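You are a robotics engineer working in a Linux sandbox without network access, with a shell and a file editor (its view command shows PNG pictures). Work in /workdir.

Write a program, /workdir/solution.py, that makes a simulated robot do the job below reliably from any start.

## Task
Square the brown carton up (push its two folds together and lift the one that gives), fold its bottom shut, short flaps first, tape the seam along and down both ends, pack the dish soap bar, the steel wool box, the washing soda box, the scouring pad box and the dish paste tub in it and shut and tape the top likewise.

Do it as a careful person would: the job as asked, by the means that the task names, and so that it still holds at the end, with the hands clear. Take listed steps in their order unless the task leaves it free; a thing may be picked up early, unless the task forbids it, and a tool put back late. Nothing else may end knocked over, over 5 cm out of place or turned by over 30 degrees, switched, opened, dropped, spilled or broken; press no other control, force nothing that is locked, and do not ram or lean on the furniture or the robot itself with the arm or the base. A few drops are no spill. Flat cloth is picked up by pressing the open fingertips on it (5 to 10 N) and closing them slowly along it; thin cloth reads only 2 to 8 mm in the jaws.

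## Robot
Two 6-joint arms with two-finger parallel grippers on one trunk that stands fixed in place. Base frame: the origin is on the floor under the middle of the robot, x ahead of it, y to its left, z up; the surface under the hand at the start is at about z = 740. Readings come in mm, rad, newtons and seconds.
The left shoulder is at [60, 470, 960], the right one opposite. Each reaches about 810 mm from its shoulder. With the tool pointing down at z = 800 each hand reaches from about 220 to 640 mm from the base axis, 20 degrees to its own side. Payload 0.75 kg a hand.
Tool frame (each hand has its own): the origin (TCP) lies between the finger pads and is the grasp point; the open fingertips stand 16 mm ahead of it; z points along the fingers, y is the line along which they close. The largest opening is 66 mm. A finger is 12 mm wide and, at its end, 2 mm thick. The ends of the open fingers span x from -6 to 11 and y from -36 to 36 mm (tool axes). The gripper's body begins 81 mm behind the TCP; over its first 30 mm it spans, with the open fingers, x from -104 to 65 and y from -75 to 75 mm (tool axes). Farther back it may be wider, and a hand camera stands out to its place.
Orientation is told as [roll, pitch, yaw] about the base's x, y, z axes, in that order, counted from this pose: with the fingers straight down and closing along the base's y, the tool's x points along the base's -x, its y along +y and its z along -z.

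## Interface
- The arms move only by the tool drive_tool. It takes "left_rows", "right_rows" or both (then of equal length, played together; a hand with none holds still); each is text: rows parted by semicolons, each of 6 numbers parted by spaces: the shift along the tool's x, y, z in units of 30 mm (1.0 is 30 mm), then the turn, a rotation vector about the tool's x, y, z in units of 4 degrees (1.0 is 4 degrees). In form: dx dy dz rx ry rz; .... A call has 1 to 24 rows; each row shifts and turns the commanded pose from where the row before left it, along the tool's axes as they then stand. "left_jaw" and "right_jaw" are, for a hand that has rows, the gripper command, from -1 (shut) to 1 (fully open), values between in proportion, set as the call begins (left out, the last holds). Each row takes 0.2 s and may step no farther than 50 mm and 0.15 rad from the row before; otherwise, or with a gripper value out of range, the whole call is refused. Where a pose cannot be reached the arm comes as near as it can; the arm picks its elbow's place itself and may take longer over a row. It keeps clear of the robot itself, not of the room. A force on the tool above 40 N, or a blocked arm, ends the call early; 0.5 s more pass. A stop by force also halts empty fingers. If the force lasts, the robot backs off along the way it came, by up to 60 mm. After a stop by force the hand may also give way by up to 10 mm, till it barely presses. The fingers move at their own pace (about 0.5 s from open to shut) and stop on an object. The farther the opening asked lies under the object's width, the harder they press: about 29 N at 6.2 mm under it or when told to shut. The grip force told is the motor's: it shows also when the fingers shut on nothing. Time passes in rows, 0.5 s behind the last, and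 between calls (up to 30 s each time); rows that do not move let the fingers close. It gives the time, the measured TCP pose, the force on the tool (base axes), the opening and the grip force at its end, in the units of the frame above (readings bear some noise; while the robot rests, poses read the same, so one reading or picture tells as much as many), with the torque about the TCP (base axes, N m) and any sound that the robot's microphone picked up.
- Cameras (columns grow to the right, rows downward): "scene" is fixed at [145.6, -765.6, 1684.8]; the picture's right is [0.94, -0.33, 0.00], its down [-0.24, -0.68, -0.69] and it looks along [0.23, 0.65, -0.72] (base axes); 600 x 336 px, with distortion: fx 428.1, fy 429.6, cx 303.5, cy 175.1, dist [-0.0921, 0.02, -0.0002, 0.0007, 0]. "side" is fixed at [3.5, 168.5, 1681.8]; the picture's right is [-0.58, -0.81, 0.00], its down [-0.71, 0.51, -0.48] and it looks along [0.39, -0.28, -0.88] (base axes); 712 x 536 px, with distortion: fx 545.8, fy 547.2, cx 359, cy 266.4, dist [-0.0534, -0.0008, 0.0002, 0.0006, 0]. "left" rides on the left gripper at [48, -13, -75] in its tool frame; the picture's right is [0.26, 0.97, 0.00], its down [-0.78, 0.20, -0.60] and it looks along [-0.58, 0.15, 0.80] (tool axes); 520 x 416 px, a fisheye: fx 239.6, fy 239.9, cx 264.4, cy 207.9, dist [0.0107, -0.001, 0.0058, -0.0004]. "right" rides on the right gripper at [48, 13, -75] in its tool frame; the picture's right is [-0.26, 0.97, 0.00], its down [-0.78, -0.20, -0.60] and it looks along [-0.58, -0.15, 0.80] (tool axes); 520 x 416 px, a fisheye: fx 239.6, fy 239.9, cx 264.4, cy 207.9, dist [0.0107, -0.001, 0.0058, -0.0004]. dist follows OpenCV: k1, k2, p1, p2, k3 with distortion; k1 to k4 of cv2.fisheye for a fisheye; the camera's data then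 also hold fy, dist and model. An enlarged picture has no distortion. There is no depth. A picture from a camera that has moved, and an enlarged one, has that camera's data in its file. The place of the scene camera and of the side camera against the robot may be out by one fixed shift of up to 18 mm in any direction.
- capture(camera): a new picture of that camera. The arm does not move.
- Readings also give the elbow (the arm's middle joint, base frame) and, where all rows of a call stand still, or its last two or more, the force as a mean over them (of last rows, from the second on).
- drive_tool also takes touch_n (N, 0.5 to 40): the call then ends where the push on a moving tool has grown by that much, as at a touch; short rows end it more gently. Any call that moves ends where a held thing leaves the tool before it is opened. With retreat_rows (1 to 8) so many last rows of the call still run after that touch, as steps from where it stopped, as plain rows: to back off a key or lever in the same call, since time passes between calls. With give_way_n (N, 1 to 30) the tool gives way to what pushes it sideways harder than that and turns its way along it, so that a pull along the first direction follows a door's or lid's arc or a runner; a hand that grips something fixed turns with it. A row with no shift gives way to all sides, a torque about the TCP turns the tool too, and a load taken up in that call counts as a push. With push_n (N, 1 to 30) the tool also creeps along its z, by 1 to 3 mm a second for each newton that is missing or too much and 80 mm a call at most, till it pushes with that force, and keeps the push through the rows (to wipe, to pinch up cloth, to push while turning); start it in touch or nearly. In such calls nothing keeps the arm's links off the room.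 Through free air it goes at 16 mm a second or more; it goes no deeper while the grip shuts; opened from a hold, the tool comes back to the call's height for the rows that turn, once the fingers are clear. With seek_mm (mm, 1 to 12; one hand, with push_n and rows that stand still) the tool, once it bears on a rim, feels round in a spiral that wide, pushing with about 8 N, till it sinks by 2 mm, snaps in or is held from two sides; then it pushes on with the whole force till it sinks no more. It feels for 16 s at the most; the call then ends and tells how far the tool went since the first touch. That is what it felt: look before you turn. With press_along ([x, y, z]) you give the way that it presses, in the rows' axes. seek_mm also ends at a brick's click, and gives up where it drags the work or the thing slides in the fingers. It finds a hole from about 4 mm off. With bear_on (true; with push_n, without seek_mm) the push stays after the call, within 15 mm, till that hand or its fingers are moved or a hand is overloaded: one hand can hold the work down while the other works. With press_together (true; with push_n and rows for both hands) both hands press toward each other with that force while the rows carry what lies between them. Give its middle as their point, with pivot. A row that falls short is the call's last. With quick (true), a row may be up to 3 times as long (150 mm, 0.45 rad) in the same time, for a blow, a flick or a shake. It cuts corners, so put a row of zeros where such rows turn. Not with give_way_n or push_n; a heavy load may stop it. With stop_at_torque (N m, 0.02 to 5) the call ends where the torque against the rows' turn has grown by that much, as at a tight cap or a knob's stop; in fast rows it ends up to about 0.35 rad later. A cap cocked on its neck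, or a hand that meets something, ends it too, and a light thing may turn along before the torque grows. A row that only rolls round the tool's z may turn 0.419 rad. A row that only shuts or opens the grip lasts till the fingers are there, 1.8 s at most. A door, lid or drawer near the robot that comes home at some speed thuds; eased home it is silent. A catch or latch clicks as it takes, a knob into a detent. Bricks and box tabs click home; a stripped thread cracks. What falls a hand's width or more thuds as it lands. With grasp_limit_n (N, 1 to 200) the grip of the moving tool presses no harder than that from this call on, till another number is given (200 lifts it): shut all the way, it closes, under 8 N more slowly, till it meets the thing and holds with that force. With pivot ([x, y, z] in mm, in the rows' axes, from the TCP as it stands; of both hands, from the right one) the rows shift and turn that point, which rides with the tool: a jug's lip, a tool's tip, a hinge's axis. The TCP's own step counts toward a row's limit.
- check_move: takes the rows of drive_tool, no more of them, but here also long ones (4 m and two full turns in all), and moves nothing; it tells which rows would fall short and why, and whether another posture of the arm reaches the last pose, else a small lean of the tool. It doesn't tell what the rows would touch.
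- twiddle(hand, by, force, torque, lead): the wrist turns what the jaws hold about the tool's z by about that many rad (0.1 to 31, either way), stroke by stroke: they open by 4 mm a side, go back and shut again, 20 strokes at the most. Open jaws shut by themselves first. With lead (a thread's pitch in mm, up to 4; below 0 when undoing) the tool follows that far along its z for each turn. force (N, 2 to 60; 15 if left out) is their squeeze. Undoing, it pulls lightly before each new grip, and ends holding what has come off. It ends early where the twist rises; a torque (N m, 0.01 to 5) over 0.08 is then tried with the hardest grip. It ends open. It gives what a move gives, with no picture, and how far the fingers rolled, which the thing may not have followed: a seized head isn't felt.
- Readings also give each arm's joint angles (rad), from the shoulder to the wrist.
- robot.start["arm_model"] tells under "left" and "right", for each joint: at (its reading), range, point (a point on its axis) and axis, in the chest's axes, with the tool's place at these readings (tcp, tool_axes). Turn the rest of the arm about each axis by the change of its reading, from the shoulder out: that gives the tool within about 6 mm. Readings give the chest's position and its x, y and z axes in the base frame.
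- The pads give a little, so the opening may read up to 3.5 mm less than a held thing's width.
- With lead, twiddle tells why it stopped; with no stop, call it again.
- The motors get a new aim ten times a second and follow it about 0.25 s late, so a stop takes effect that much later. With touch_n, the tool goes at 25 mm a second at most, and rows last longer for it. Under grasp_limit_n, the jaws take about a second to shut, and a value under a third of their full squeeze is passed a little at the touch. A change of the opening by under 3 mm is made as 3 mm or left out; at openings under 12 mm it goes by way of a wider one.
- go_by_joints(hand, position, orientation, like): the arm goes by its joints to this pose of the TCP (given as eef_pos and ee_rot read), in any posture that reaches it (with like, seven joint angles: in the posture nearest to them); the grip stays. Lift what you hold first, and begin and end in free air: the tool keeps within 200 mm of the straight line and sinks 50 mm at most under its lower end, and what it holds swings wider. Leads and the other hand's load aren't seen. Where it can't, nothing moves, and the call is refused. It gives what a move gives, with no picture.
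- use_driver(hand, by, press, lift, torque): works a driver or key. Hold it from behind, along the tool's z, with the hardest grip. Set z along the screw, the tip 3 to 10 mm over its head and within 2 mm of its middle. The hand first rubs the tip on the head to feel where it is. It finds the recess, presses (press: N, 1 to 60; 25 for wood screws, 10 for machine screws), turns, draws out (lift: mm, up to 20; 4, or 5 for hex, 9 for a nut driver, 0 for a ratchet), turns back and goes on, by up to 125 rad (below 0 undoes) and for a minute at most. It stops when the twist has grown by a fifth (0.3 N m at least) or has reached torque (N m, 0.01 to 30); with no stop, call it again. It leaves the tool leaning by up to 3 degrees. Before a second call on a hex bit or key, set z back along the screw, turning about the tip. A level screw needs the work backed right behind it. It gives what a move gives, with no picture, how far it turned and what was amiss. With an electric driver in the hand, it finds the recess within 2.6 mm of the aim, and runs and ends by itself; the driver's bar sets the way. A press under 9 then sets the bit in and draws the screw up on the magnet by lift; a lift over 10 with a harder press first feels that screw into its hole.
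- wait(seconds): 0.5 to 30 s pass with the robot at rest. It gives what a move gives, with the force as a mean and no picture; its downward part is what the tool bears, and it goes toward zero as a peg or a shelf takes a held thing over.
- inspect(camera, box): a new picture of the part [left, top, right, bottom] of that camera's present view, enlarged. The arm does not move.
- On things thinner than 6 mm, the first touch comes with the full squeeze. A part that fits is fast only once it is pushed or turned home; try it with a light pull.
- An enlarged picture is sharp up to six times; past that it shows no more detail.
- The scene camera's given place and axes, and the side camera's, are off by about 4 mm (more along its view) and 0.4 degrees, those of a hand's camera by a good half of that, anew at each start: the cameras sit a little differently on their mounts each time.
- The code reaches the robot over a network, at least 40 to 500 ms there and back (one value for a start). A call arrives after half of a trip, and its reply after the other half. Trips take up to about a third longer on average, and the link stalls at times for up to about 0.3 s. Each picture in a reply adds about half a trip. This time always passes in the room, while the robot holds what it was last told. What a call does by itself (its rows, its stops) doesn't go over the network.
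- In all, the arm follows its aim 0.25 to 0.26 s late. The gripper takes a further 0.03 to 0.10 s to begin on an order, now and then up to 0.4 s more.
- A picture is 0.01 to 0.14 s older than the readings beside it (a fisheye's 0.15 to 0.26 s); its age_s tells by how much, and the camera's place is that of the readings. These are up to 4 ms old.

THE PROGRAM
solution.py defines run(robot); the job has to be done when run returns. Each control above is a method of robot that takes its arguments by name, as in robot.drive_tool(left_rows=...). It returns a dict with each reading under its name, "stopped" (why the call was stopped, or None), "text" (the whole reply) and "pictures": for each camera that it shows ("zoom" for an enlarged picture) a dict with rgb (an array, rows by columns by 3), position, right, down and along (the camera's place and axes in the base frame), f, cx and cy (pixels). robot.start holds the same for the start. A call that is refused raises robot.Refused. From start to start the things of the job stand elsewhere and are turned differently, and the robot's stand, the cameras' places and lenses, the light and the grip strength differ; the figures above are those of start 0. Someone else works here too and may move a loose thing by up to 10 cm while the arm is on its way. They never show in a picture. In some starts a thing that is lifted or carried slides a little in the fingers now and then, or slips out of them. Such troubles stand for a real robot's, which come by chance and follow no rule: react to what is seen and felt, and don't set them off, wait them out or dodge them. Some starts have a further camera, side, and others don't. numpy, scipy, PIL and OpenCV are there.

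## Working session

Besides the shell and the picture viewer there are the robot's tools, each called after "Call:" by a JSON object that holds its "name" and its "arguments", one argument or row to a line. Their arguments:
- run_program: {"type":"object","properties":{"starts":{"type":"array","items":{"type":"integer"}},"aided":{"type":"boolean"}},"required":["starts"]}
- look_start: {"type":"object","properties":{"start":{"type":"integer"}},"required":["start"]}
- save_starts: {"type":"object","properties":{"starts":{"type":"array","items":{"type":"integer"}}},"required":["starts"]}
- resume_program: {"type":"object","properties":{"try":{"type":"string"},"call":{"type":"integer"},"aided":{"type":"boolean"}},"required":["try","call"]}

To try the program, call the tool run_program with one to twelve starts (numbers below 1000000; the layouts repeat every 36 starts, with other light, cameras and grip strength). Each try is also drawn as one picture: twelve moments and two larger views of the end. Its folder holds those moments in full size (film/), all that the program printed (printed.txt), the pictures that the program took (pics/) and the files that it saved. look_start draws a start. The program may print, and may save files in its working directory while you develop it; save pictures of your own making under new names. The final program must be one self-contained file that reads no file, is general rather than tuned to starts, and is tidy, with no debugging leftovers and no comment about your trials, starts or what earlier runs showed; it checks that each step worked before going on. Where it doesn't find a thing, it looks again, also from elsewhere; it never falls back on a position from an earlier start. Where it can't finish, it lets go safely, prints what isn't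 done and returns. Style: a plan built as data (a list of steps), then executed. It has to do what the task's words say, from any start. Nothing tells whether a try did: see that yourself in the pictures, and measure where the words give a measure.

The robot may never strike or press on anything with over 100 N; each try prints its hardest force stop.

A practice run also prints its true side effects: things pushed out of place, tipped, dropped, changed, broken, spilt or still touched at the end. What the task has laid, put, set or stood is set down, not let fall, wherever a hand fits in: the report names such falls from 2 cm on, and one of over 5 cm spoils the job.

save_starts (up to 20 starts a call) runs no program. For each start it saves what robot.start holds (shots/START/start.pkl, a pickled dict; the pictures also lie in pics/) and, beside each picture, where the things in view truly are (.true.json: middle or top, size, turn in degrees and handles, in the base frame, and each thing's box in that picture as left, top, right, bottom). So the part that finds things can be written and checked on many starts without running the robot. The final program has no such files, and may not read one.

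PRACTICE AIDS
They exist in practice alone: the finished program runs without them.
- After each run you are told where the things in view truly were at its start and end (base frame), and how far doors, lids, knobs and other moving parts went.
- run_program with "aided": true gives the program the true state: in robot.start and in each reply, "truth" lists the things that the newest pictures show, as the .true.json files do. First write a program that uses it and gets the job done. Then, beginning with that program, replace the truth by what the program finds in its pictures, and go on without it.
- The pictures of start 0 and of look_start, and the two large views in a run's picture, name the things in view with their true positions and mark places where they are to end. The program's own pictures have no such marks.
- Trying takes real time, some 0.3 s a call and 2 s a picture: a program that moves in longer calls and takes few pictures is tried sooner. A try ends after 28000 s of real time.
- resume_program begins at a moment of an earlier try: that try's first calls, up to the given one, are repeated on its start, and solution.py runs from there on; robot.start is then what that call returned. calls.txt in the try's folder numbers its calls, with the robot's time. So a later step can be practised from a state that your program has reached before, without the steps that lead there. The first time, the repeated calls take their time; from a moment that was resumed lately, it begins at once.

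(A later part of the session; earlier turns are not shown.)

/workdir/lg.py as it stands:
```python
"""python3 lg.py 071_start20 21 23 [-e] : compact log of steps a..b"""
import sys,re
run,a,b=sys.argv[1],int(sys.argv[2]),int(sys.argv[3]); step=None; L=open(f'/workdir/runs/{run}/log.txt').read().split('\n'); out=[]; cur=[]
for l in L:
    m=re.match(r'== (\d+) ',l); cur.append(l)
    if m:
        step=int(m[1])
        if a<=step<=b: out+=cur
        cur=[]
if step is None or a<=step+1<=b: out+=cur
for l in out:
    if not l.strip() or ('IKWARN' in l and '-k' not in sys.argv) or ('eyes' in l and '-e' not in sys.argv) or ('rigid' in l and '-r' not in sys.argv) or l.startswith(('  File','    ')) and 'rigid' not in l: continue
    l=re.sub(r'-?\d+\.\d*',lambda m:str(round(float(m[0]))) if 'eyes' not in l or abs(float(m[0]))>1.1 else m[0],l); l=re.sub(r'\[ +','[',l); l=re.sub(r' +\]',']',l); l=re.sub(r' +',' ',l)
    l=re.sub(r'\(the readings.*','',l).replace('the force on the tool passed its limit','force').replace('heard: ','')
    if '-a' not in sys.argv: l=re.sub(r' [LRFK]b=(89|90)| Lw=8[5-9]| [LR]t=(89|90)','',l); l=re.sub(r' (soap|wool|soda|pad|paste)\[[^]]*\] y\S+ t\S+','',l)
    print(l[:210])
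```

```bash
cd /workdir && echo 24; python3 lg.py 071_start24 8 9 | head -22; echo 32; python3 lg.py 071_start32 22 24 | head -30
```

```text
24
#167 gripped: l[378 52 914] d[1 2 0] F[4 -3 8] r[555 -3 767] d[0 0 -1] F[-2 1 3] Lb=93 Rb=91 box[338 96 861] 137
#175 plumb: l[380 49 914] d[-2 -1 0] F[-9 5 16] r[440 -120 1079] d[0 -1 3] F[5 6 -3] Kb=88 Lb=93 Rb=91 box[339 96 863] 137
== 8 take the tape gun done at call 175 t=362
#178 roll -136 -20: l[380 49 914] d[-1 -1 0] F[-6 4 17] r[264 186 1126] d[-2 -2 9] F[0 4 1] Kb=88 Lb=93 Rb=91 Kt=3 box[340 96 863] 137
#181 roll -108 -53: l[380 49 914] d[-1 -1 0] F[-4 2 15] r[283 185 1034] d[8 6 -50] F[5 40 -3] Kb=88 Lb=93 Rb=91 box[341 95 861] 137
 [182] stopped in row 3 (right hand): force at 40 N 
#184 roll -108 -12: l[381 51 914] d[0 1 0] F[9 -9 9] r[282 185 1030] d[0 0 0] F[1 6 0] Kb=88 Kt=3 box[342 97 861] 137
 [185] stopped in row 16 (right hand): force at 40 N 
#187 roll -104 -53: l[381 51 914] d[0 1 0] F[-5 2 14] r[287 184 1037] d[-1 0 -1] F[-1 0 -3] Kb=88 Kt=3 box[343 96 861] 137
 [188] stopped in row 15 (right hand): the arm was blocked; the commanded pose is now the measured one
#190 roll -104 -12: l[382 50 914] d[1 0 0] F[9 -9 12] r[294 177 1050] d[-1 0 0] F[-2 -1 -2] Kb=88 Kt=3 box[344 96 861] 137
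#192 roll -100 -53: l[382 51 914] d[1 0 0] F[8 -10 12] r[298 170 1080] d[17 -4 -4] F[0 23 -1] Kb=88 Kt=3 box[344 96 861] 137
 [193] stopped in row 11 (right hand): force at 40 N 
#195 roll -100 -12: l[382 51 914] d[0 0 0] F[-4 1 13] r[314 160 1075] d[-1 1 1] F[-1 2 -1] Kb=88 box[344 94 861] 138
#197 roll -93 26: l[382 51 914] d[0 0 0] F[-4 1 13] r[327 137 1155] d[4 3 -3] F[5 17 2] Kb=88 box[344 94 861] 138
 [201] rip
#202 roll -45 12: l[382 51 914] d[0 0 0] F[-1 -1 13] r[319 136 1127] d[-9 8 -22] F[-7 -7 -9] Kb=88 box[344 94 861] 138
 [203] rip
 [205] snap
#206 roll 35 12: l[416 100 914] d[1 1 0] F[2 -4 11] r[439 28 1116] d[11 -3 -23] F[9 9 -1] Kb=81 box[438 120 861] 155
#208 roll -45 24: l[416 101 914] d[1 1 0] F[2 -2 12] r[328 127 1168] d[-1 -1 6] F[-4 -14 -12] Kb=81 box[438 120 861] 155
#211 roll 35 8: l[417 101 914] d[1 1 0] F[1 -2 13] r[438 31 1104] d[10 0 -31] F[8 11 -2] Kb=81 box[438 120 861] 155
32
#483 gripped: l[400 -3 842] d[-3 4 -2] F[5 -5 5] r[626 -114 769] d[2 -1 2] F[-8 -4 3] Kt=90 Ft=87 box[366 44 792] 136
 [484] stopped in row 10 (right hand): the arm was blocked; the commanded pose is now the measured one
#491 plumb: l[400 -4 842] d[-3 1 -2] F[-9 4 13] r[605 -143 782] d[4 3 4] F[-4 -2 -2] Kt=90 Ft=87 box[366 44 792] 136
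== 22 take the tape gun again done at call 491 t=881
 [494] stopped in row 4 (right hand): the arm was blocked; the commanded pose is now the measured one
#496 roll -136 -20: l[400 -4 842] d[-3 1 -3] F[-7 5 11] r[403 -50 1120] d[1 -3 0] F[2 -1 6] Kt=90 Ft=87 box[367 44 792] 136
 [500] the left wrist leant on something, up to 26 N
 [501] the left wrist leant on something, up to 46 N | hardest press of base, trunk or arm so far: 44 N | stopped in row 4 (left hand): the arm was blocked; the commanded pose is now the measured one
 [502] the left wrist leant on something, up to 8 N | hardest press of base, trunk or arm so far: 44 N
#503 roll -108 -53: l[403 -2 841] d[0 3 -4] F[0 1 12] r[338 56 1126] d[2 -2 2] F[2 3 10] Kt=90 Ft=88 box[370 46 792] 136
 [504] the left wrist leant on something, up to 46 N | hardest press of base, trunk or arm so far: 46 N
 [505] the left wrist leant on something, up to 51 N | hardest press of base, trunk or arm so far: 50 N | stopped in row 7 (left hand): the arm was blocked; the commanded pose is now the measured one
 [506] the left wrist leant on something, up to 13 N | hardest press of base, trunk or arm so far: 50 N
#507 roll -108 -12: l[403 -2 841] d[0 3 -4] F[-8 1 16] r[340 84 1137] d[0 -1 2] F[2 2 11] Kt=90 Ft=87 box[370 46 792] 136
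 [508] the left wrist leant on something, up to 51 N | hardest press of base, trunk or arm so far: 50 N | stopped in row 14 (left hand): the arm was blocked; the commanded pose is now the measured one
 [509] the left wrist leant on something, up to 13 N | hardest press of base, trunk or arm so far: 50 N
#510 roll -104 -53: l[403 -2 842] d[0 4 -3] F[-7 2 15] r[331 96 1134] d[1 -2 3] F[0 1 8] Kt=90 Ft=87 box[370 46 792] 136
 [511] the left wrist leant on something, up to 28 N | hardest press of base, trunk or arm so far: 50 N
 [512] the left wrist leant on something, up to 29 N | hardest press of base, trunk or arm so far: 50 N | stopped in row 2 (right hand): force at 40 N 
 [513] the left wrist leant on something, up to 10 N | hardest press of base, trunk or arm so far: 50 N
#514 roll -104 -12: l[404 -2 842] d[0 3 -3] F[2 -2 16] r[337 92 1139] d[1 0 1] F[-1 1 6] Kt=90 Ft=87 box[370 46 792] 136
 [515] the left wrist leant on something, up to 44 N | hardest press of base, trunk or arm so far: 50 N | stopped in row 12 (right hand): the arm was blocked; the commanded pose is now the measured one
 [516] the left wrist leant on something, up to 9 N | hardest press of base, trunk or arm so far: 50 N
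#517 roll -100 -53: l[403 -2 842] d[0 3 -3] F[0 0 15] r[330 101 1137] d[0 0 0] F[1 4 4] Kt=90 Ft=87 box[370 46 792] 136
 [518] the left wrist leant on something, up to 26 N | hardest press of base, trunk or arm so far: 50 N | stopped in row 16 (right hand): force at 40 N 
 [519] the left wrist leant on something, up to 10 N | hardest press of base, trunk or arm so far: 50 N
#520 roll -100 -12: l[403 -2 841] d[0 3 -3] F[-5 1 15] r[338 92 1142] d[0 0 0] F[-2 -3 1] Kt=90 Ft=87 box[370 46 792] 136
 [521] the left wrist leant on something, up to 19 N | hardest press of base, trunk or arm so far: 50 N | stopped in row 8 (right hand): the arm was blocked; the commanded pose is now the measured one
 [522] hardest press of base, trunk or arm so far: 50 N
#523 roll -93 26: l[403 -2 841] d[0 3 -3] F[-2 2 12] r[342 88 1146] d[0 0 0] F[-1 -4 -1] Kt=90 Ft=88 box[370 46 792] 137Exception ignored on flushing sys.stdout:
BrokenPipeError: [Errno 32] Broken pipe
```

```bash
cd /workdir; ls; wc -l src/*; cat src/z_plan.py; cat src/c_rig.py
```

```text
__pycache__
ba.py
ba17.pkl
ba2.py
ba20.pkl
build.py
camerr.py
dev.py
devtail.py
dh.py
dry.py
ed.py
edges.pkl
fr.py
fr2.py
gl.py
gunfit.py
kp.py
lay.py
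layouts.pkl
ld.py
lg.py
lib.py
mont.py
off.py
pics
pk.py
ra.py
reach.py
runs
shots
solution.py
src
st.py
start0
sv.py
t1.py
t2.py
t3.py
t4.py
t5.py
tb.py
truth_eyes.py
v
vw.py
x.py
x1.py
x2.py
x_sq.py
  118 src/a_geometry.py
   97 src/b_arms.py
  189 src/c_rig.py
  152 src/d_shapes.py
  164 src/e_views.py
   80 src/f_calibrate.py
  164 src/g_eyes.py
  380 src/m_job.py
  256 src/n_gun.py
   88 src/o_pack.py
   33 src/z_plan.py
 1721 total


# ---------------------------------------------------------------- the plan

PLAN = [
    ("look the table over", survey),
    ("line the flat carton up", line_up),
    ("draw the tape gun nearer", draw_gun_nearer),
    ("square the carton up", square_up),
    ("stand it bottom up", stand_bottom_up),
    ("fold the short bottom flaps", fold_short_flaps),
    ("lay the tape gun ready", make_gun_ready),
    ("fold the long bottom flaps", fold_long_flaps),
    ("take the tape gun", take_gun),
    ("tape the bottom", tape_seam),
    ("lay the tape gun down", lay_gun_down),
    ("check the tape", check_tape),
    ("turn the carton over", turn_over),
    ("place it for packing", place_for_packing),
    ("pack the dish soap bar at the left end", pack, SOAP, 50, 42, 785, 60),
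    ("pack the scouring pad box at the right end", pack, PADS, -50, 42, 787, 60),
    ("pack the washing soda box between them", pack, SODA, 0, 48, 780, 59),
    ("pack the steel wool box on the scouring pads", pack, WOOL, -54, 44, 825, 65),
    ("pack the dish paste tub on the washing soda", pack, TUB, -2, 29, 807, 72),
    ("place the carton for closing", place_for_closing),
    ("fold the short top flaps", fold_short_flaps_on_goods),
    ("fold the long top flaps", fold_long_flaps),
    ("take the tape gun again", take_gun),
    ("tape the top", tape_seam),
    ("lay the tape gun down again", lay_gun_down),
    ("check the tape again", check_tape),
    ("put the tape gun back", put_gun_back),
]


def wrench(R, point, force):
    """Force and moment at the TCP when a point of the tool exerts the force."""
    return np.r_[force, np.cross(R @ point, force) / 1000]


def way(place, R, force=(0, 0, 0), point=TIP):
    """A waypoint that brings a point of the tool to the place, where it exerts the force."""
    return place - R @ point, R, wrench(R, point, force)


def shifted(waypoint, shift):
    return waypoint[0] + shift, waypoint[1], waypoint[2]


def looking(hand, target, azimuth, dip, distance, roll=0):
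    """A waypoint at which the hand's camera sees the target past the open fingers."""
    toward = pointing(azimuth, dip)
    return way(target - distance * toward[:, 2], toward @ about_z(np.radians(roll)) @ about_y(np.radians(12)),
               point=vec(48, -13 * SIDES[hand], -75))


PARKED = {hand: looking(hand, vec(410, 30, 790), -70 * side, 46, 480) for hand, side in SIDES.items()}


class Rig:
    """Both arms, driven through waypoints in true coordinates."""

    def __init__(self, robot):
        self.robot, self.now = robot, robot.start
        self.arms = {hand: Arm(hand, robot.start) for hand in HANDS}
        self.sounds = ""
        for hand in HANDS:
            self.take_over(hand)

    def call(self, name, **arguments):
        reply = getattr(self.robot, name)(**arguments)
        if "left_eef_pos" in reply:
            self.now = reply
        self.sounds += " ".join(line for line in reply["text"].split("\n") if "heard" in line)
        return reply

    def reading(self, hand):
        roll, pitch, yaw = self.now[hand + "_ee_rot"]
        R = about_z(yaw) @ about_y(pitch) @ rot_exp(X * roll) @ HAND_DOWN
        return vec(*self.now[hand + "_eef_pos"]), R

    def angles(self, hand):
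        arm = self.arms[hand]
        return arm.inverse(*self.reading(hand), arm.signs * np.delete(self.now[hand + "_joint angles"], 2))

    def pose(self, hand):
        return self.arms[hand].true_pose(self.angles(hand))

    def tip(self, hand, point=TIP):
        p, R = self.pose(hand)
        return p + R @ point

    def force(self, hand):
        return vec(*self.now[hand + "_force"])

    def opening(self, hand):
        return self.now[hand + "_grip_width"]

    def aim(self, hand):
        arm = self.arms[hand]
        return (*arm.true_pose(arm.aim_q), arm.push)

    def lag(self, hand):
        """How far the fingertips stand from where they were sent."""
        p, R, _ = self.aim(hand)
        return self.tip(hand) - p - R @ TIP

    def take_over(self, hand):
        """Go on from the measured pose, which is what the robot is holding."""
        arm = self.arms[hand]
        arm.told, arm.aim_q = self.reading(hand), self.angles(hand)
        arm.way, arm.push = np.zeros(6), NO_PUSH

    def leg(self, hand, start, q, goal):
        """The way between two waypoints, as a function of the share done: straight, or by the joints in a wide turn."""
        arm = self.arms[hand]
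        spin = rot_log(start[1].T @ goal[1])
        change = arm.true_angles(*goal[:2]) - q

        def at(share):
            p, R = start[0] + (goal[0] - start[0]) * share, start[1] @ rot_exp(spin * share)
            if np.linalg.norm(spin) > 0.7 and 0 < share < 1:
                swung, R = arm.true_pose(q + change * share)
                p = at_height(swung, max(swung[2], p[2]))
            return p, R, start[2] + (goal[2] - start[2]) * share
        return at

    def move(self, left=(), right=(), step=30, spin=7, hold=0, jaws=None, **options):
        """Run the hands through their waypoints together. Tells whether they went all the way."""
        routes = {hand: route for hand, route in zip(HANDS, (left, right)) if len(route)}
        rows = {hand: [(self.aim(hand), self.arms[hand].aim_q, self.arms[hand].way)] for hand in routes}
        for index in range(max(map(len, routes.values()))):
            count, legs = 1, {}
            for hand, route in routes.items():
                goal, (start, q, _) = route[min(index, len(route) - 1)], rows[hand][-1]
                legs[hand] = self.leg(hand, start, q, goal)
                marks = [legs[hand](share) for share in np.linspace(0, 1, 7)]
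                for a, b in zip(marks, marks[1:]):
                    needs = (np.linalg.norm(b[0] - a[0]) / step, np.degrees(np.linalg.norm(rot_log(a[1].T @ b[1]))) / spin,
                             np.linalg.norm(b[2][:3] - a[2][:3]) / 4)
                    count = max(count, int(np.ceil(6 * max(needs) - 1e-6)))
            for hand in routes:
                for k in range(1, count + 1):
                    waypoint, (_, before, trend) = legs[hand](k / count), rows[hand][-1]
                    q = self.arms[hand].true_angles(*waypoint[:2], before)
                    rows[hand].append((waypoint, q, np.clip(trend + (q - before) / 0.005, -1, 1)))
        return self.play({hand: found[1:] + found[-1:] * hold for hand, found in rows.items()}, jaws or {}, options)

    def play(self, rows, jaws, options):
        total = len(next(iter(rows.values())))
        for part in np.array_split(np.arange(total), -(-total // 24)):
            arguments = dict(options)
            for hand in rows:
                arm, words = self.arms[hand], []
                for index in part:
                    (_, _, arm.push), arm.aim_q, arm.way = rows[hand][index]
                    (p, R), (goal_p, goal_R) = arm.told, arm.command(arm.aim_q, arm.way, arm.push)
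                    shift, spin = capped(R.T @ (goal_p - p), 49), capped(rot_log(R.T @ goal_R), 0.148)
                    words.append(" ".join(f"{x:.5f}" for x in np.r_[shift / 30, np.degrees(spin) / 4]))
                    arm.told = p + R @ shift, R @ rot_exp(spin)
                arguments[hand + "_rows"] = ";".join(words)
                if hand in jaws:
                    arguments[hand + "_jaw"] = float(np.clip(jaws[hand] / 33 - 1, -1, 1))
            reply = self.call("drive_tool", **arguments)
            if reply["stopped"] or "out of reach" in reply["text"]:
                self.regain(rows, reply)
                return False
        return True

    def regain(self, hands, reply):
        """After a call that ended early, make the robot hold a pose that is known."""
        if "now the measured one" in reply["text"]:
            holding = {hand: [self.aim(hand)] for hand in HANDS if hand not in hands and self.arms[hand].push.any()}
            for hand in HANDS:
                self.take_over(hand)
            if holding:
                self.move(**holding, step=10)
            return
        for hand in hands:
            self.take_over(hand)
            try:
                self.call("go_by_joints", hand=hand, position=list(self.now[hand + "_eef_pos"]),
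                          orientation=list(self.now[hand + "_ee_rot"]), like=list(self.now[hand + "_joint angles"]))
            except self.robot.Refused:
                pass

    def go(self, hand, *route, jaw=None, **options):
        return self.move(**{hand: route}, jaws=None if jaw is None else {hand: jaw}, **options)

    def park(self, *hands):
        """Open the hands and bring them to where they are out of the way and see the work."""
        away = [hand for hand in hands or HANDS if np.linalg.norm(self.aim(hand)[0] - PARKED[hand][0]) > 1]
        if away:
            self.move(**{hand: [PARKED[hand]] for hand in away}, jaws=dict.fromkeys(away, 66), step=40, spin=8, hold=2)

    def both(self, *stages, **options):
        """Run both hands through stages, each a function from a hand's side (1 left, -1 right) to its waypoint."""
        return self.move(**{hand: [stage(side) for stage in stages] for hand, side in SIDES.items()}, **options)

    def shift(self, hand, by, **options):
        return self.go(hand, shifted(self.aim(hand), by), **options)

    def grip(self, hand, width, **options):
        return self.go(hand, self.aim(hand), jaw=width, hold=2, **options)

    def settle(self, *hands, within=1.5):
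        """Work off what friction and sag have left of the way, in free air."""
        for _ in range(3):
            rows = {}
            for hand in hands:
                arm = self.arms[hand]
                if np.linalg.norm(self.pose(hand)[0] - self.aim(hand)[0]) > within:
                    error = arm.aim_q - self.angles(hand)
                    large = abs(error) > 0.0015
                    arm.trim = np.clip(arm.trim + error * large * np.where(error * arm.way > 0, 1, 0.5), -0.04, 0.04)
                    rows[hand] = [(self.aim(hand), arm.aim_q, np.where(large, np.sign(error), arm.way))] * 2
            if not rows:
                return
            self.play(rows, {}, {})

    def wait(self, seconds):
        self.call("wait", seconds=seconds)
```

```bash
cd /workdir; cat src/a_geometry.py src/b_arms.py; cat devtail.py
```

```text
"""Square up a flat carton, tape its bottom, pack five things in it and tape its top."""
import cv2
import numpy as np

# ---------------------------------------------------------------- geometry

X, Y, Z = np.eye(3)
TABLE = 740.0
HANDS = ("left", "right")
SIDES = {"left": 1, "right": -1}


class Trouble(Exception):
    """A step cannot go on."""


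def vec(*values):
    return np.array(values, float)


def unit(v):
    return np.asarray(v, float) / np.linalg.norm(v)


def capped(v, length):
    return v * min(1, length / (np.linalg.norm(v) + 1e-9))


def sin(degrees):
    return np.sin(np.radians(degrees))


def cos(degrees):
    return np.cos(np.radians(degrees))


def wrap(degrees, period=360):
    return (degrees + period / 2) % period - period / 2


def heading(degrees):
    return vec(cos(degrees), sin(degrees), 0)


def bearing(v):
    return np.degrees(np.arctan2(v[1], v[0]))


def at_height(p, z):
    return vec(p[0], p[1], z)


def rot_exp(v):
    return cv2.Rodrigues(np.asarray(v, float))[0]


def rot_log(R):
    v = vec(R[2, 1] - R[1, 2], R[0, 2] - R[2, 0], R[1, 0] - R[0, 1]) / 2
    s, c = np.linalg.norm(v), (np.trace(R) - 1) / 2
    if s < 1e-6:
        return v if c > 0 else cv2.Rodrigues(R)[0].ravel()
    return v * np.arctan2(s, c) / s


def turn(axis, degrees):
    return rot_exp(unit(axis) * np.radians(degrees))


def about_y(a):
    c, s = np.cos(a), np.sin(a)
    return np.array([[c, 0, s], [0, 1, 0], [-s, 0, c]])


def about_z(a):
    c, s = np.cos(a), np.sin(a)
    return np.array([[c, -s, 0], [s, c, 0], [0, 0, 1]])


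def tool_frame(fingers, closing):
    """The hand's axes, given the way its fingers point and the line along which they close."""
    z = unit(fingers)
    y = unit(closing - z * (closing @ z))
    return np.c_[np.cross(y, z), y, z]


def pointing(azimuth, dip):
    """An upright hand whose fingers point toward the azimuth, dipped below the level."""
    return tool_frame(heading(azimuth) * cos(dip) - Z * sin(dip), heading(azimuth + 90))


def on_edge(azimuth, dip, side=1):
    """The same hand rolled a quarter turn, so that the flat of a fingertip is what touches."""
    return pointing(azimuth, dip) @ about_z(side * np.pi / 2)


class Spot:
    """A place on the table with a heading; s runs along the heading and t to its left."""

    def __init__(self, centre, yaw):
        self.centre, self.yaw = at_height(centre, 0), yaw
        self.along, self.across = heading(yaw), heading(yaw + 90)

    def at(self, s, t, z):
        return self.centre + s * self.along + t * self.across + z * Z

    def place(self, points):
        return self.centre + points @ np.array([self.along, self.across, Z])

    def local(self, point):
        return (point - self.centre) @ np.c_[self.along, self.across, Z]

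    def toward(self, other, share):
        return Spot(self.centre + share * (other.centre - self.centre), self.yaw + share * wrap(other.yaw - self.yaw))

    def near(self, other, mm, degrees):
        return np.linalg.norm(self.centre - other.centre) < mm and abs(wrap(self.yaw - other.yaw)) < degrees


# ---------------------------------------------------------------- arms

TIP = vec(3, 0, 16)                                    # fingertips in the tool frame
JOINT_STIFFNESS = vec(150, 200, 350, 55, 150, 20)      # N m / rad
JOINT_LAG = vec(2.5, 8, 7, 1, 4, 2) / 1000             # rad lost to friction
SHOULDER_LIFT = vec(0, 1, 0, 0, 0, 0)                  # the joint that carries the arm's weight
NO_PUSH = np.zeros(6)
HAND_DOWN = np.diag([-1.0, 1, -1])
WRIST_BENT = vec(0, 0, 0, 0, 1, 0)                     # picks the usual one of the two wrist postures


class Arm:
    """Kinematics of one arm, and what it was last told."""

    def __init__(self, name, start):
        model = start["arm_model"][name]
        used = [0, 1, 3, 4, 5, 6]
        points = np.array(model["point"])[used]
        self.name = name
        self.shoulder = points[1] + start["chest position"]
        self.limits = np.array(model["range"])[used]
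        self.upper = np.linalg.norm(points[2] - points[1])
        self.fore = np.linalg.norm(points[4] - points[2])
        self.hand = np.linalg.norm(np.array(model["tcp"]) - points[4])
        self.crank = np.arcsin(59.6 / self.upper)      # the upper arm is cranked forward
        self.signs = vec(-1, 1, 1, -1, 1, -1) if name == "left" else np.ones(6)   # the left arm counts mirrored
        self.set_errors(np.zeros(17))
        self.trim = np.zeros(6)
        self.way = np.zeros(6)                         # the way each joint last moved
        self.push = NO_PUSH
        self.told = self.aim_q = None

    def set_errors(self, errors):
        """How the real arm departs from its drawing: in its joints, at its base and in its camera's seat."""
        self.errors, self.offset, self.base_shift, self.seat_shift = errors, errors[:6], errors[8:11], errors[14:]
        self.base_tilt, self.seat_turn = rot_exp([*errors[6:8], 0]), rot_exp(errors[11:14])

    def true_pose(self, q):
        """Where the tool truly is at these motor angles."""
        p, R = self.forward(q + self.offset)
        return self.shoulder + self.base_shift + self.base_tilt @ (p - self.shoulder), self.base_tilt @ R

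    def true_angles(self, p, R, near=WRIST_BENT):
        """The motor angles that truly bring the tool to the pose."""
        p = self.shoulder + (p - self.shoulder - self.base_shift) @ self.base_tilt
        return self.inverse(p, self.base_tilt.T @ R, near) - self.offset

    def chain(self, q):
        base = about_z(q[0])
        upper = base @ about_y(q[1] + self.crank)
        fore = base @ about_y(q[1] + q[2])
        rolled = fore @ about_z(q[3])
        R = rolled @ about_y(q[4]) @ about_z(q[5])
        elbow = self.shoulder + self.upper * upper[:, 2]
        wrist = elbow + self.fore * fore[:, 2]
        points = [self.shoulder, self.shoulder, elbow, wrist, wrist, wrist]
        axes = [Z, base[:, 1], base[:, 1], fore[:, 2], rolled[:, 1], R[:, 2]]
        return wrist + self.hand * R[:, 2], R, np.array(points), np.array(axes)

    def forward(self, q):
        return self.chain(q)[:2]

    def stretch(self, p, R):
        return np.linalg.norm(p - self.hand * R[:, 2] - self.shoulder)

    def solutions(self, p, R):
        """Both wrist postures that give the pose, whether or not the joints allow them."""
        w = p - self.hand * R[:, 2] - self.shoulder
        span = min(np.linalg.norm(w), self.upper + self.fore - 1e-6)
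        bend = np.arccos((span ** 2 - self.upper ** 2 - self.fore ** 2) / (2 * self.upper * self.fore))
        lead = np.arctan2(self.fore * np.sin(bend), self.upper + self.fore * np.cos(bend))
        q0 = np.arctan2(w[1], w[0])
        q1 = np.arctan2(np.hypot(w[0], w[1]), w[2]) - lead - self.crank
        q2 = bend + self.crank
        M = (about_z(q0) @ about_y(q1 + q2)).T @ R
        pitch = np.arccos(np.clip(M[2, 2], -1, 1))
        return [vec(q0, q1, q2, np.arctan2(s * M[1, 2], s * M[0, 2]), s * pitch,
                    np.arctan2(s * M[2, 1], -s * M[2, 0])) for s in (1, -1)]

    def inverse(self, p, R, near):
        return min(self.solutions(p, R), key=lambda q: abs(q[3] - near[3]) + 3 * abs(q[4] - near[4]))

    def room(self, q):
        """How far (rad) the posture is from the nearest joint limit."""
        return min((q - self.limits[:, 0]).min(), (self.limits[:, 1] - q).min())

    def reaches(self, waypoint, stretch=572):
        p, R = waypoint[:2]
        return self.stretch(p, R) < stretch and self.room(self.true_angles(p, R)) > 0.015

    def command(self, q, way, push):
        """The pose to ask for so that the soft joints come to rest at q while the tool exerts push."""
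        p, _, points, axes = self.chain(q)
        torque = np.cross(axes, p - points) @ push[:3] / 1000 + axes @ push[3:]
        load = SHOULDER_LIFT * 1.3e-3 * np.hypot(*(points[4] - self.shoulder)[:2]) / 62
        sag = 1.385 * load - SHOULDER_LIFT * 4.9e-3
        return self.forward(q + (JOINT_LAG + load) * way - sag + self.trim + torque / JOINT_STIFFNESS)


# ================================================================ DEV TAIL
import pickle, json, glob, traceback
np.set_printoptions(precision=1, suppress=True, linewidth=200)
import sys; sys.path.insert(0, '/workdir')
import builtins
def print(*a, loud=False, **k):
    with open('log.txt', 'a') as f: builtins.print(*a, file=f, **k)
    if loud: builtins.print(*a, **k)
CAL20 = {'left': np.radians([-.9, .5, -.5, 2.2, -.3, -3.4]), 'right': np.radians([.3, .1, 0, -.5, -.3, .2])}
_call = Rig.call
def call(s, name, **k):
    try:
        r = _call(s, name, **k)
    except s.robot.Refused as e:
        print('  REFUSED', name, e); raise
    s.n = getattr(s, 'n', 0) + 1
    if r.get('truth'): s.truth = r['truth']; TRUTHS.append((s.n, r['truth']))
    ex = [l for l in r['text'].split('\n') if not l.startswith(('t:', 'left_', 'right_', 'chest', 'left joints', 'right joints', 'truth', 'stops so far')) and 'of its own' not in l and l != 'taken' and l.strip()]
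    if ex: print(f'  [{s.n}]', ' | '.join(ex)[:400])
    return r
Rig.call = call
_play = Rig.play
def play(s, rows, jaws, options):
    for h, rs in rows.items():
        a = s.arms[h]; Q = np.array([a.aim_q] + [r[1] for r in rs]); far = max(a.stretch(*r[0][:2]) for r in rs); room = min(a.room(q) for q in Q[1:]); m = abs(Q[1:, 4]).min(); dq = abs(np.diff(Q, axis=0)).max()
        near = min(np.hypot(*(r[0][0] - a.hand * r[0][1][:, 2] - a.shoulder)[:2]) for r in rs)
        if near < 200 or far > 585 or room < 0.03 or m < 0.15 or dq > 0.45: print(f'  IKWARN #{getattr(s,"n",0)+1} {h} near {near:.0f} far {far:.0f} room {room:.2f} q4 {m:.2f} dq {dq:.2f}', np.round(min(Q[1:], key=a.room), 2).tolist())
    return _play(s, rows, jaws, options)
Rig.play = play
def _proj(c, P):
    import lib; return lib.project(c, P)
def zoomat(rig, cam, P, size, name=None):
    cam = cam if cam in rig.cams else 'scene'
    c = rig.cams[cam]; uv = _proj(c, np.array([P]))[0]; d = (np.array(P) - c['position']) @ c['along']; H, W = c['rgb'].shape[:2]
    w = min(W, max(size * c['f'] / d, W / 6)); h = w * H / W; x = np.clip(uv[0] - w / 2, 0, W - w); y = np.clip(uv[1] - h / 2, 0, H - h)
    r = rig.call('inspect', camera=cam, box=[int(v) for v in (x, y, x + w, y + h)]); cv2.imwrite(f'{rig.n:03d}_{name or cam}.png', r['pictures']['zoom']['rgb'][:, :, ::-1])
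    return {t['name'].replace('brown carton ', ''): t for t in r.get('truth') or []}
def angles_of(T):
    nm = lambda n: ''.join({'left': 'L', 'right': 'R', 'front': 'F', 'back': 'K', 'top': 't', 'bottom': 'b', 'wall': 'w', 'flap': ''}.get(w, '?') for w in n.split())
    return ' '.join(f"{nm(n)}={t['now']:.0f}" for n, t in sorted(T.items(), key=lambda x: x[0].split()[-2:][0] * ('flap' in x[0]) + x[0]) if 'now' in t and (abs(t['now']) > 2.5) and not ('wall' in n and (n != 'left wall' or 86 < t['now'] < 92)))
def true_box(T):
    c = lambda n: np.array(T[n]['centre']) if n in T else None
    F, K, L, R = c('brown carton'), c('back wall'), c('left wall'), c('right wall')
    if L is not None and R is not None: mid = (L + R) / 2
    elif F is not None and K is not None: mid = (F + K) / 2
    else: return None
    yaw = T['brown carton']['yaw'] if 'brown carton' in T else bearing(L - R)
    return mid, (yaw - 45) % 180 + 45
def goods_of(T, b):
    out = []
    for g in GOODS:
        if g.name in T and b:
            t = T[g.name]; l = Spot(b[0], b[1]).local(np.array(t['centre']))
            if abs(l[0]) < 130 and abs(l[1]) < 100: out.append(f"{g.name.split()[1]}{np.int32(l.round())} y{wrap(t['yaw'] - b[1] - 90, 180):.0f} t{t.get('tilt')}")
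    return out
def note(job, tag, size=560, at=None, cam=None):
    rig = job.rig
    if not NOTES or getattr(job, 'step', 99) < NOTEFROM: return
    T = zoomat(rig, cam or DEVCAM, job.box.at(0, 0, 850) if at is None else at, size, 'n_' + tag.replace(' ', '_')); b = true_box(T); tl = T.get('brown carton', {}).get('tilt')
    print(f'#{rig.n} {tag}:', *[f"{h[0]}{rig.tip(h)} d{rig.pose(h)[0]-rig.aim(h)[0]} F{rig.force(h).round()}" for h in HANDS if np.linalg.norm(rig.aim(h)[0] - PARKED[h][0]) > 1], angles_of(T), *([f'box{b[0]} {b[1]:.0f}' + (f' tilt{tl}' if tl not in (90, None) else '')] if b else []), *(goods_of(T, b) if 13 < getattr(job, 'step', 0) < 22 else []))
    if job.held and tag.startswith('roll '):
        lane = job.lane(); L = lambda v: np.array([v @ lane.along, v @ lane.across, v[2]]); p, R = rig.pose('right'); o, A = job.held; u = R @ A[:, 0]
        print(f'      rigid{lane.local(p+R@(o+A@ROLLER))-job.hinge*Z} lean {np.degrees(np.arctan2(-u@lane.along,-u[2])):.0f} F{L(rig.force("right"))} M{L(np.array(rig.now["right_moment"]))*100} w{rig.opening("right")}')
    return T
Job.note = note
def eyenote(s, tag, views, *facts):
    print(f'   eyes #{s.rig.n} {tag}:', *[np.round(f, 2).tolist() for f in facts])
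    if SAVE:
        for v in views:
            if not hasattr(v, 'saved'): v.saved = len(VIEWS); VIEWS.append(dict(hand=v.arm.name, angles=v.angles, pic=v.lens, table=v.table, errors=v.arm.errors))
        FINDS.append((tag, s.rig.n, [v.saved for v in views], facts)); pickle.dump(dict(views=VIEWS, finds=FINDS, truth=TRUTHS, start=s.rig.begin), open('seen.pkl', 'wb'))
Eyes.note = eyenote
VIEWS, FINDS, TRUTHS, SAVE = [], [], [], True
def dump(job, index):
    rig = job.rig
    pickle.dump(dict(index=index, job={k: v for k, v in job.__dict__.items() if k not in ('rig', 'eyes')}, rig={k: v for k, v in rig.__dict__.items() if k not in ('robot',)},
                     eyes={k: v for k, v in job.eyes.__dict__.items() if k != 'rig'}), open(f'state_{rig.n}.pkl', 'wb'))
class _U(pickle.Unpickler):
    def find_class(s, m, n): return globals()[n] if n in globals() and isinstance(globals()[n], type) and not m.startswith('numpy') else super().find_class(m, n)
import types
_m = types.ModuleType('devsol'); sys.modules['devsol'] = _m
for _n, _c in list(globals().items()):
    if isinstance(_c, type) and _c.__module__ == Rig.__module__ and _c is not Rig: _c.__module__ = 'devsol'; setattr(_m, _n, _c)
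def run(robot):
    first = 0
    if RESUME:
        st = _U(open(RESUME, 'rb')).load(); first = st['index']
        job = Job.__new__(Job); job.rig = Rig.__new__(Rig); job.eyes = Eyes.__new__(Eyes)
        job.__dict__.update(st['job']); job.rig.__dict__.update(st['rig']); job.eyes.__dict__.update(st['eyes']); job.rig.robot = robot; job.eyes.rig = job.rig
        job.goods = {next(g for g in GOODS if g.name == k.name): v for k, v in job.goods.items()}
        if 'left_eef_pos' in robot.start: job.rig.now = robot.start
    else:
        job = Job(robot); job.rig.n = 0; job.rig.cams = dict(robot.start['pictures']); job.rig.begin = {k: v for k, v in robot.start.items() if k != 'pictures'}
    if FIRST is not None: first = FIRST
    if EXTRA: return exec(open(EXTRA).read(), dict(globals(), job=job, rig=job.rig))
    for index, (label, action, *arguments) in enumerate(PLAN):
        if index < first: continue
        if index > UNTIL: break
        job.step = index
        try:
            action(job, *arguments)
        except Trouble as e:
            print('TROUBLE in', index, label, ':', e, loud=True); break
        except Exception:
            print(traceback.format_exc(), loud=True); break
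        dump(job, index + 1); print(f'== {index} {label} done at call {job.rig.n} t={job.rig.now["t"]:.0f}')
```

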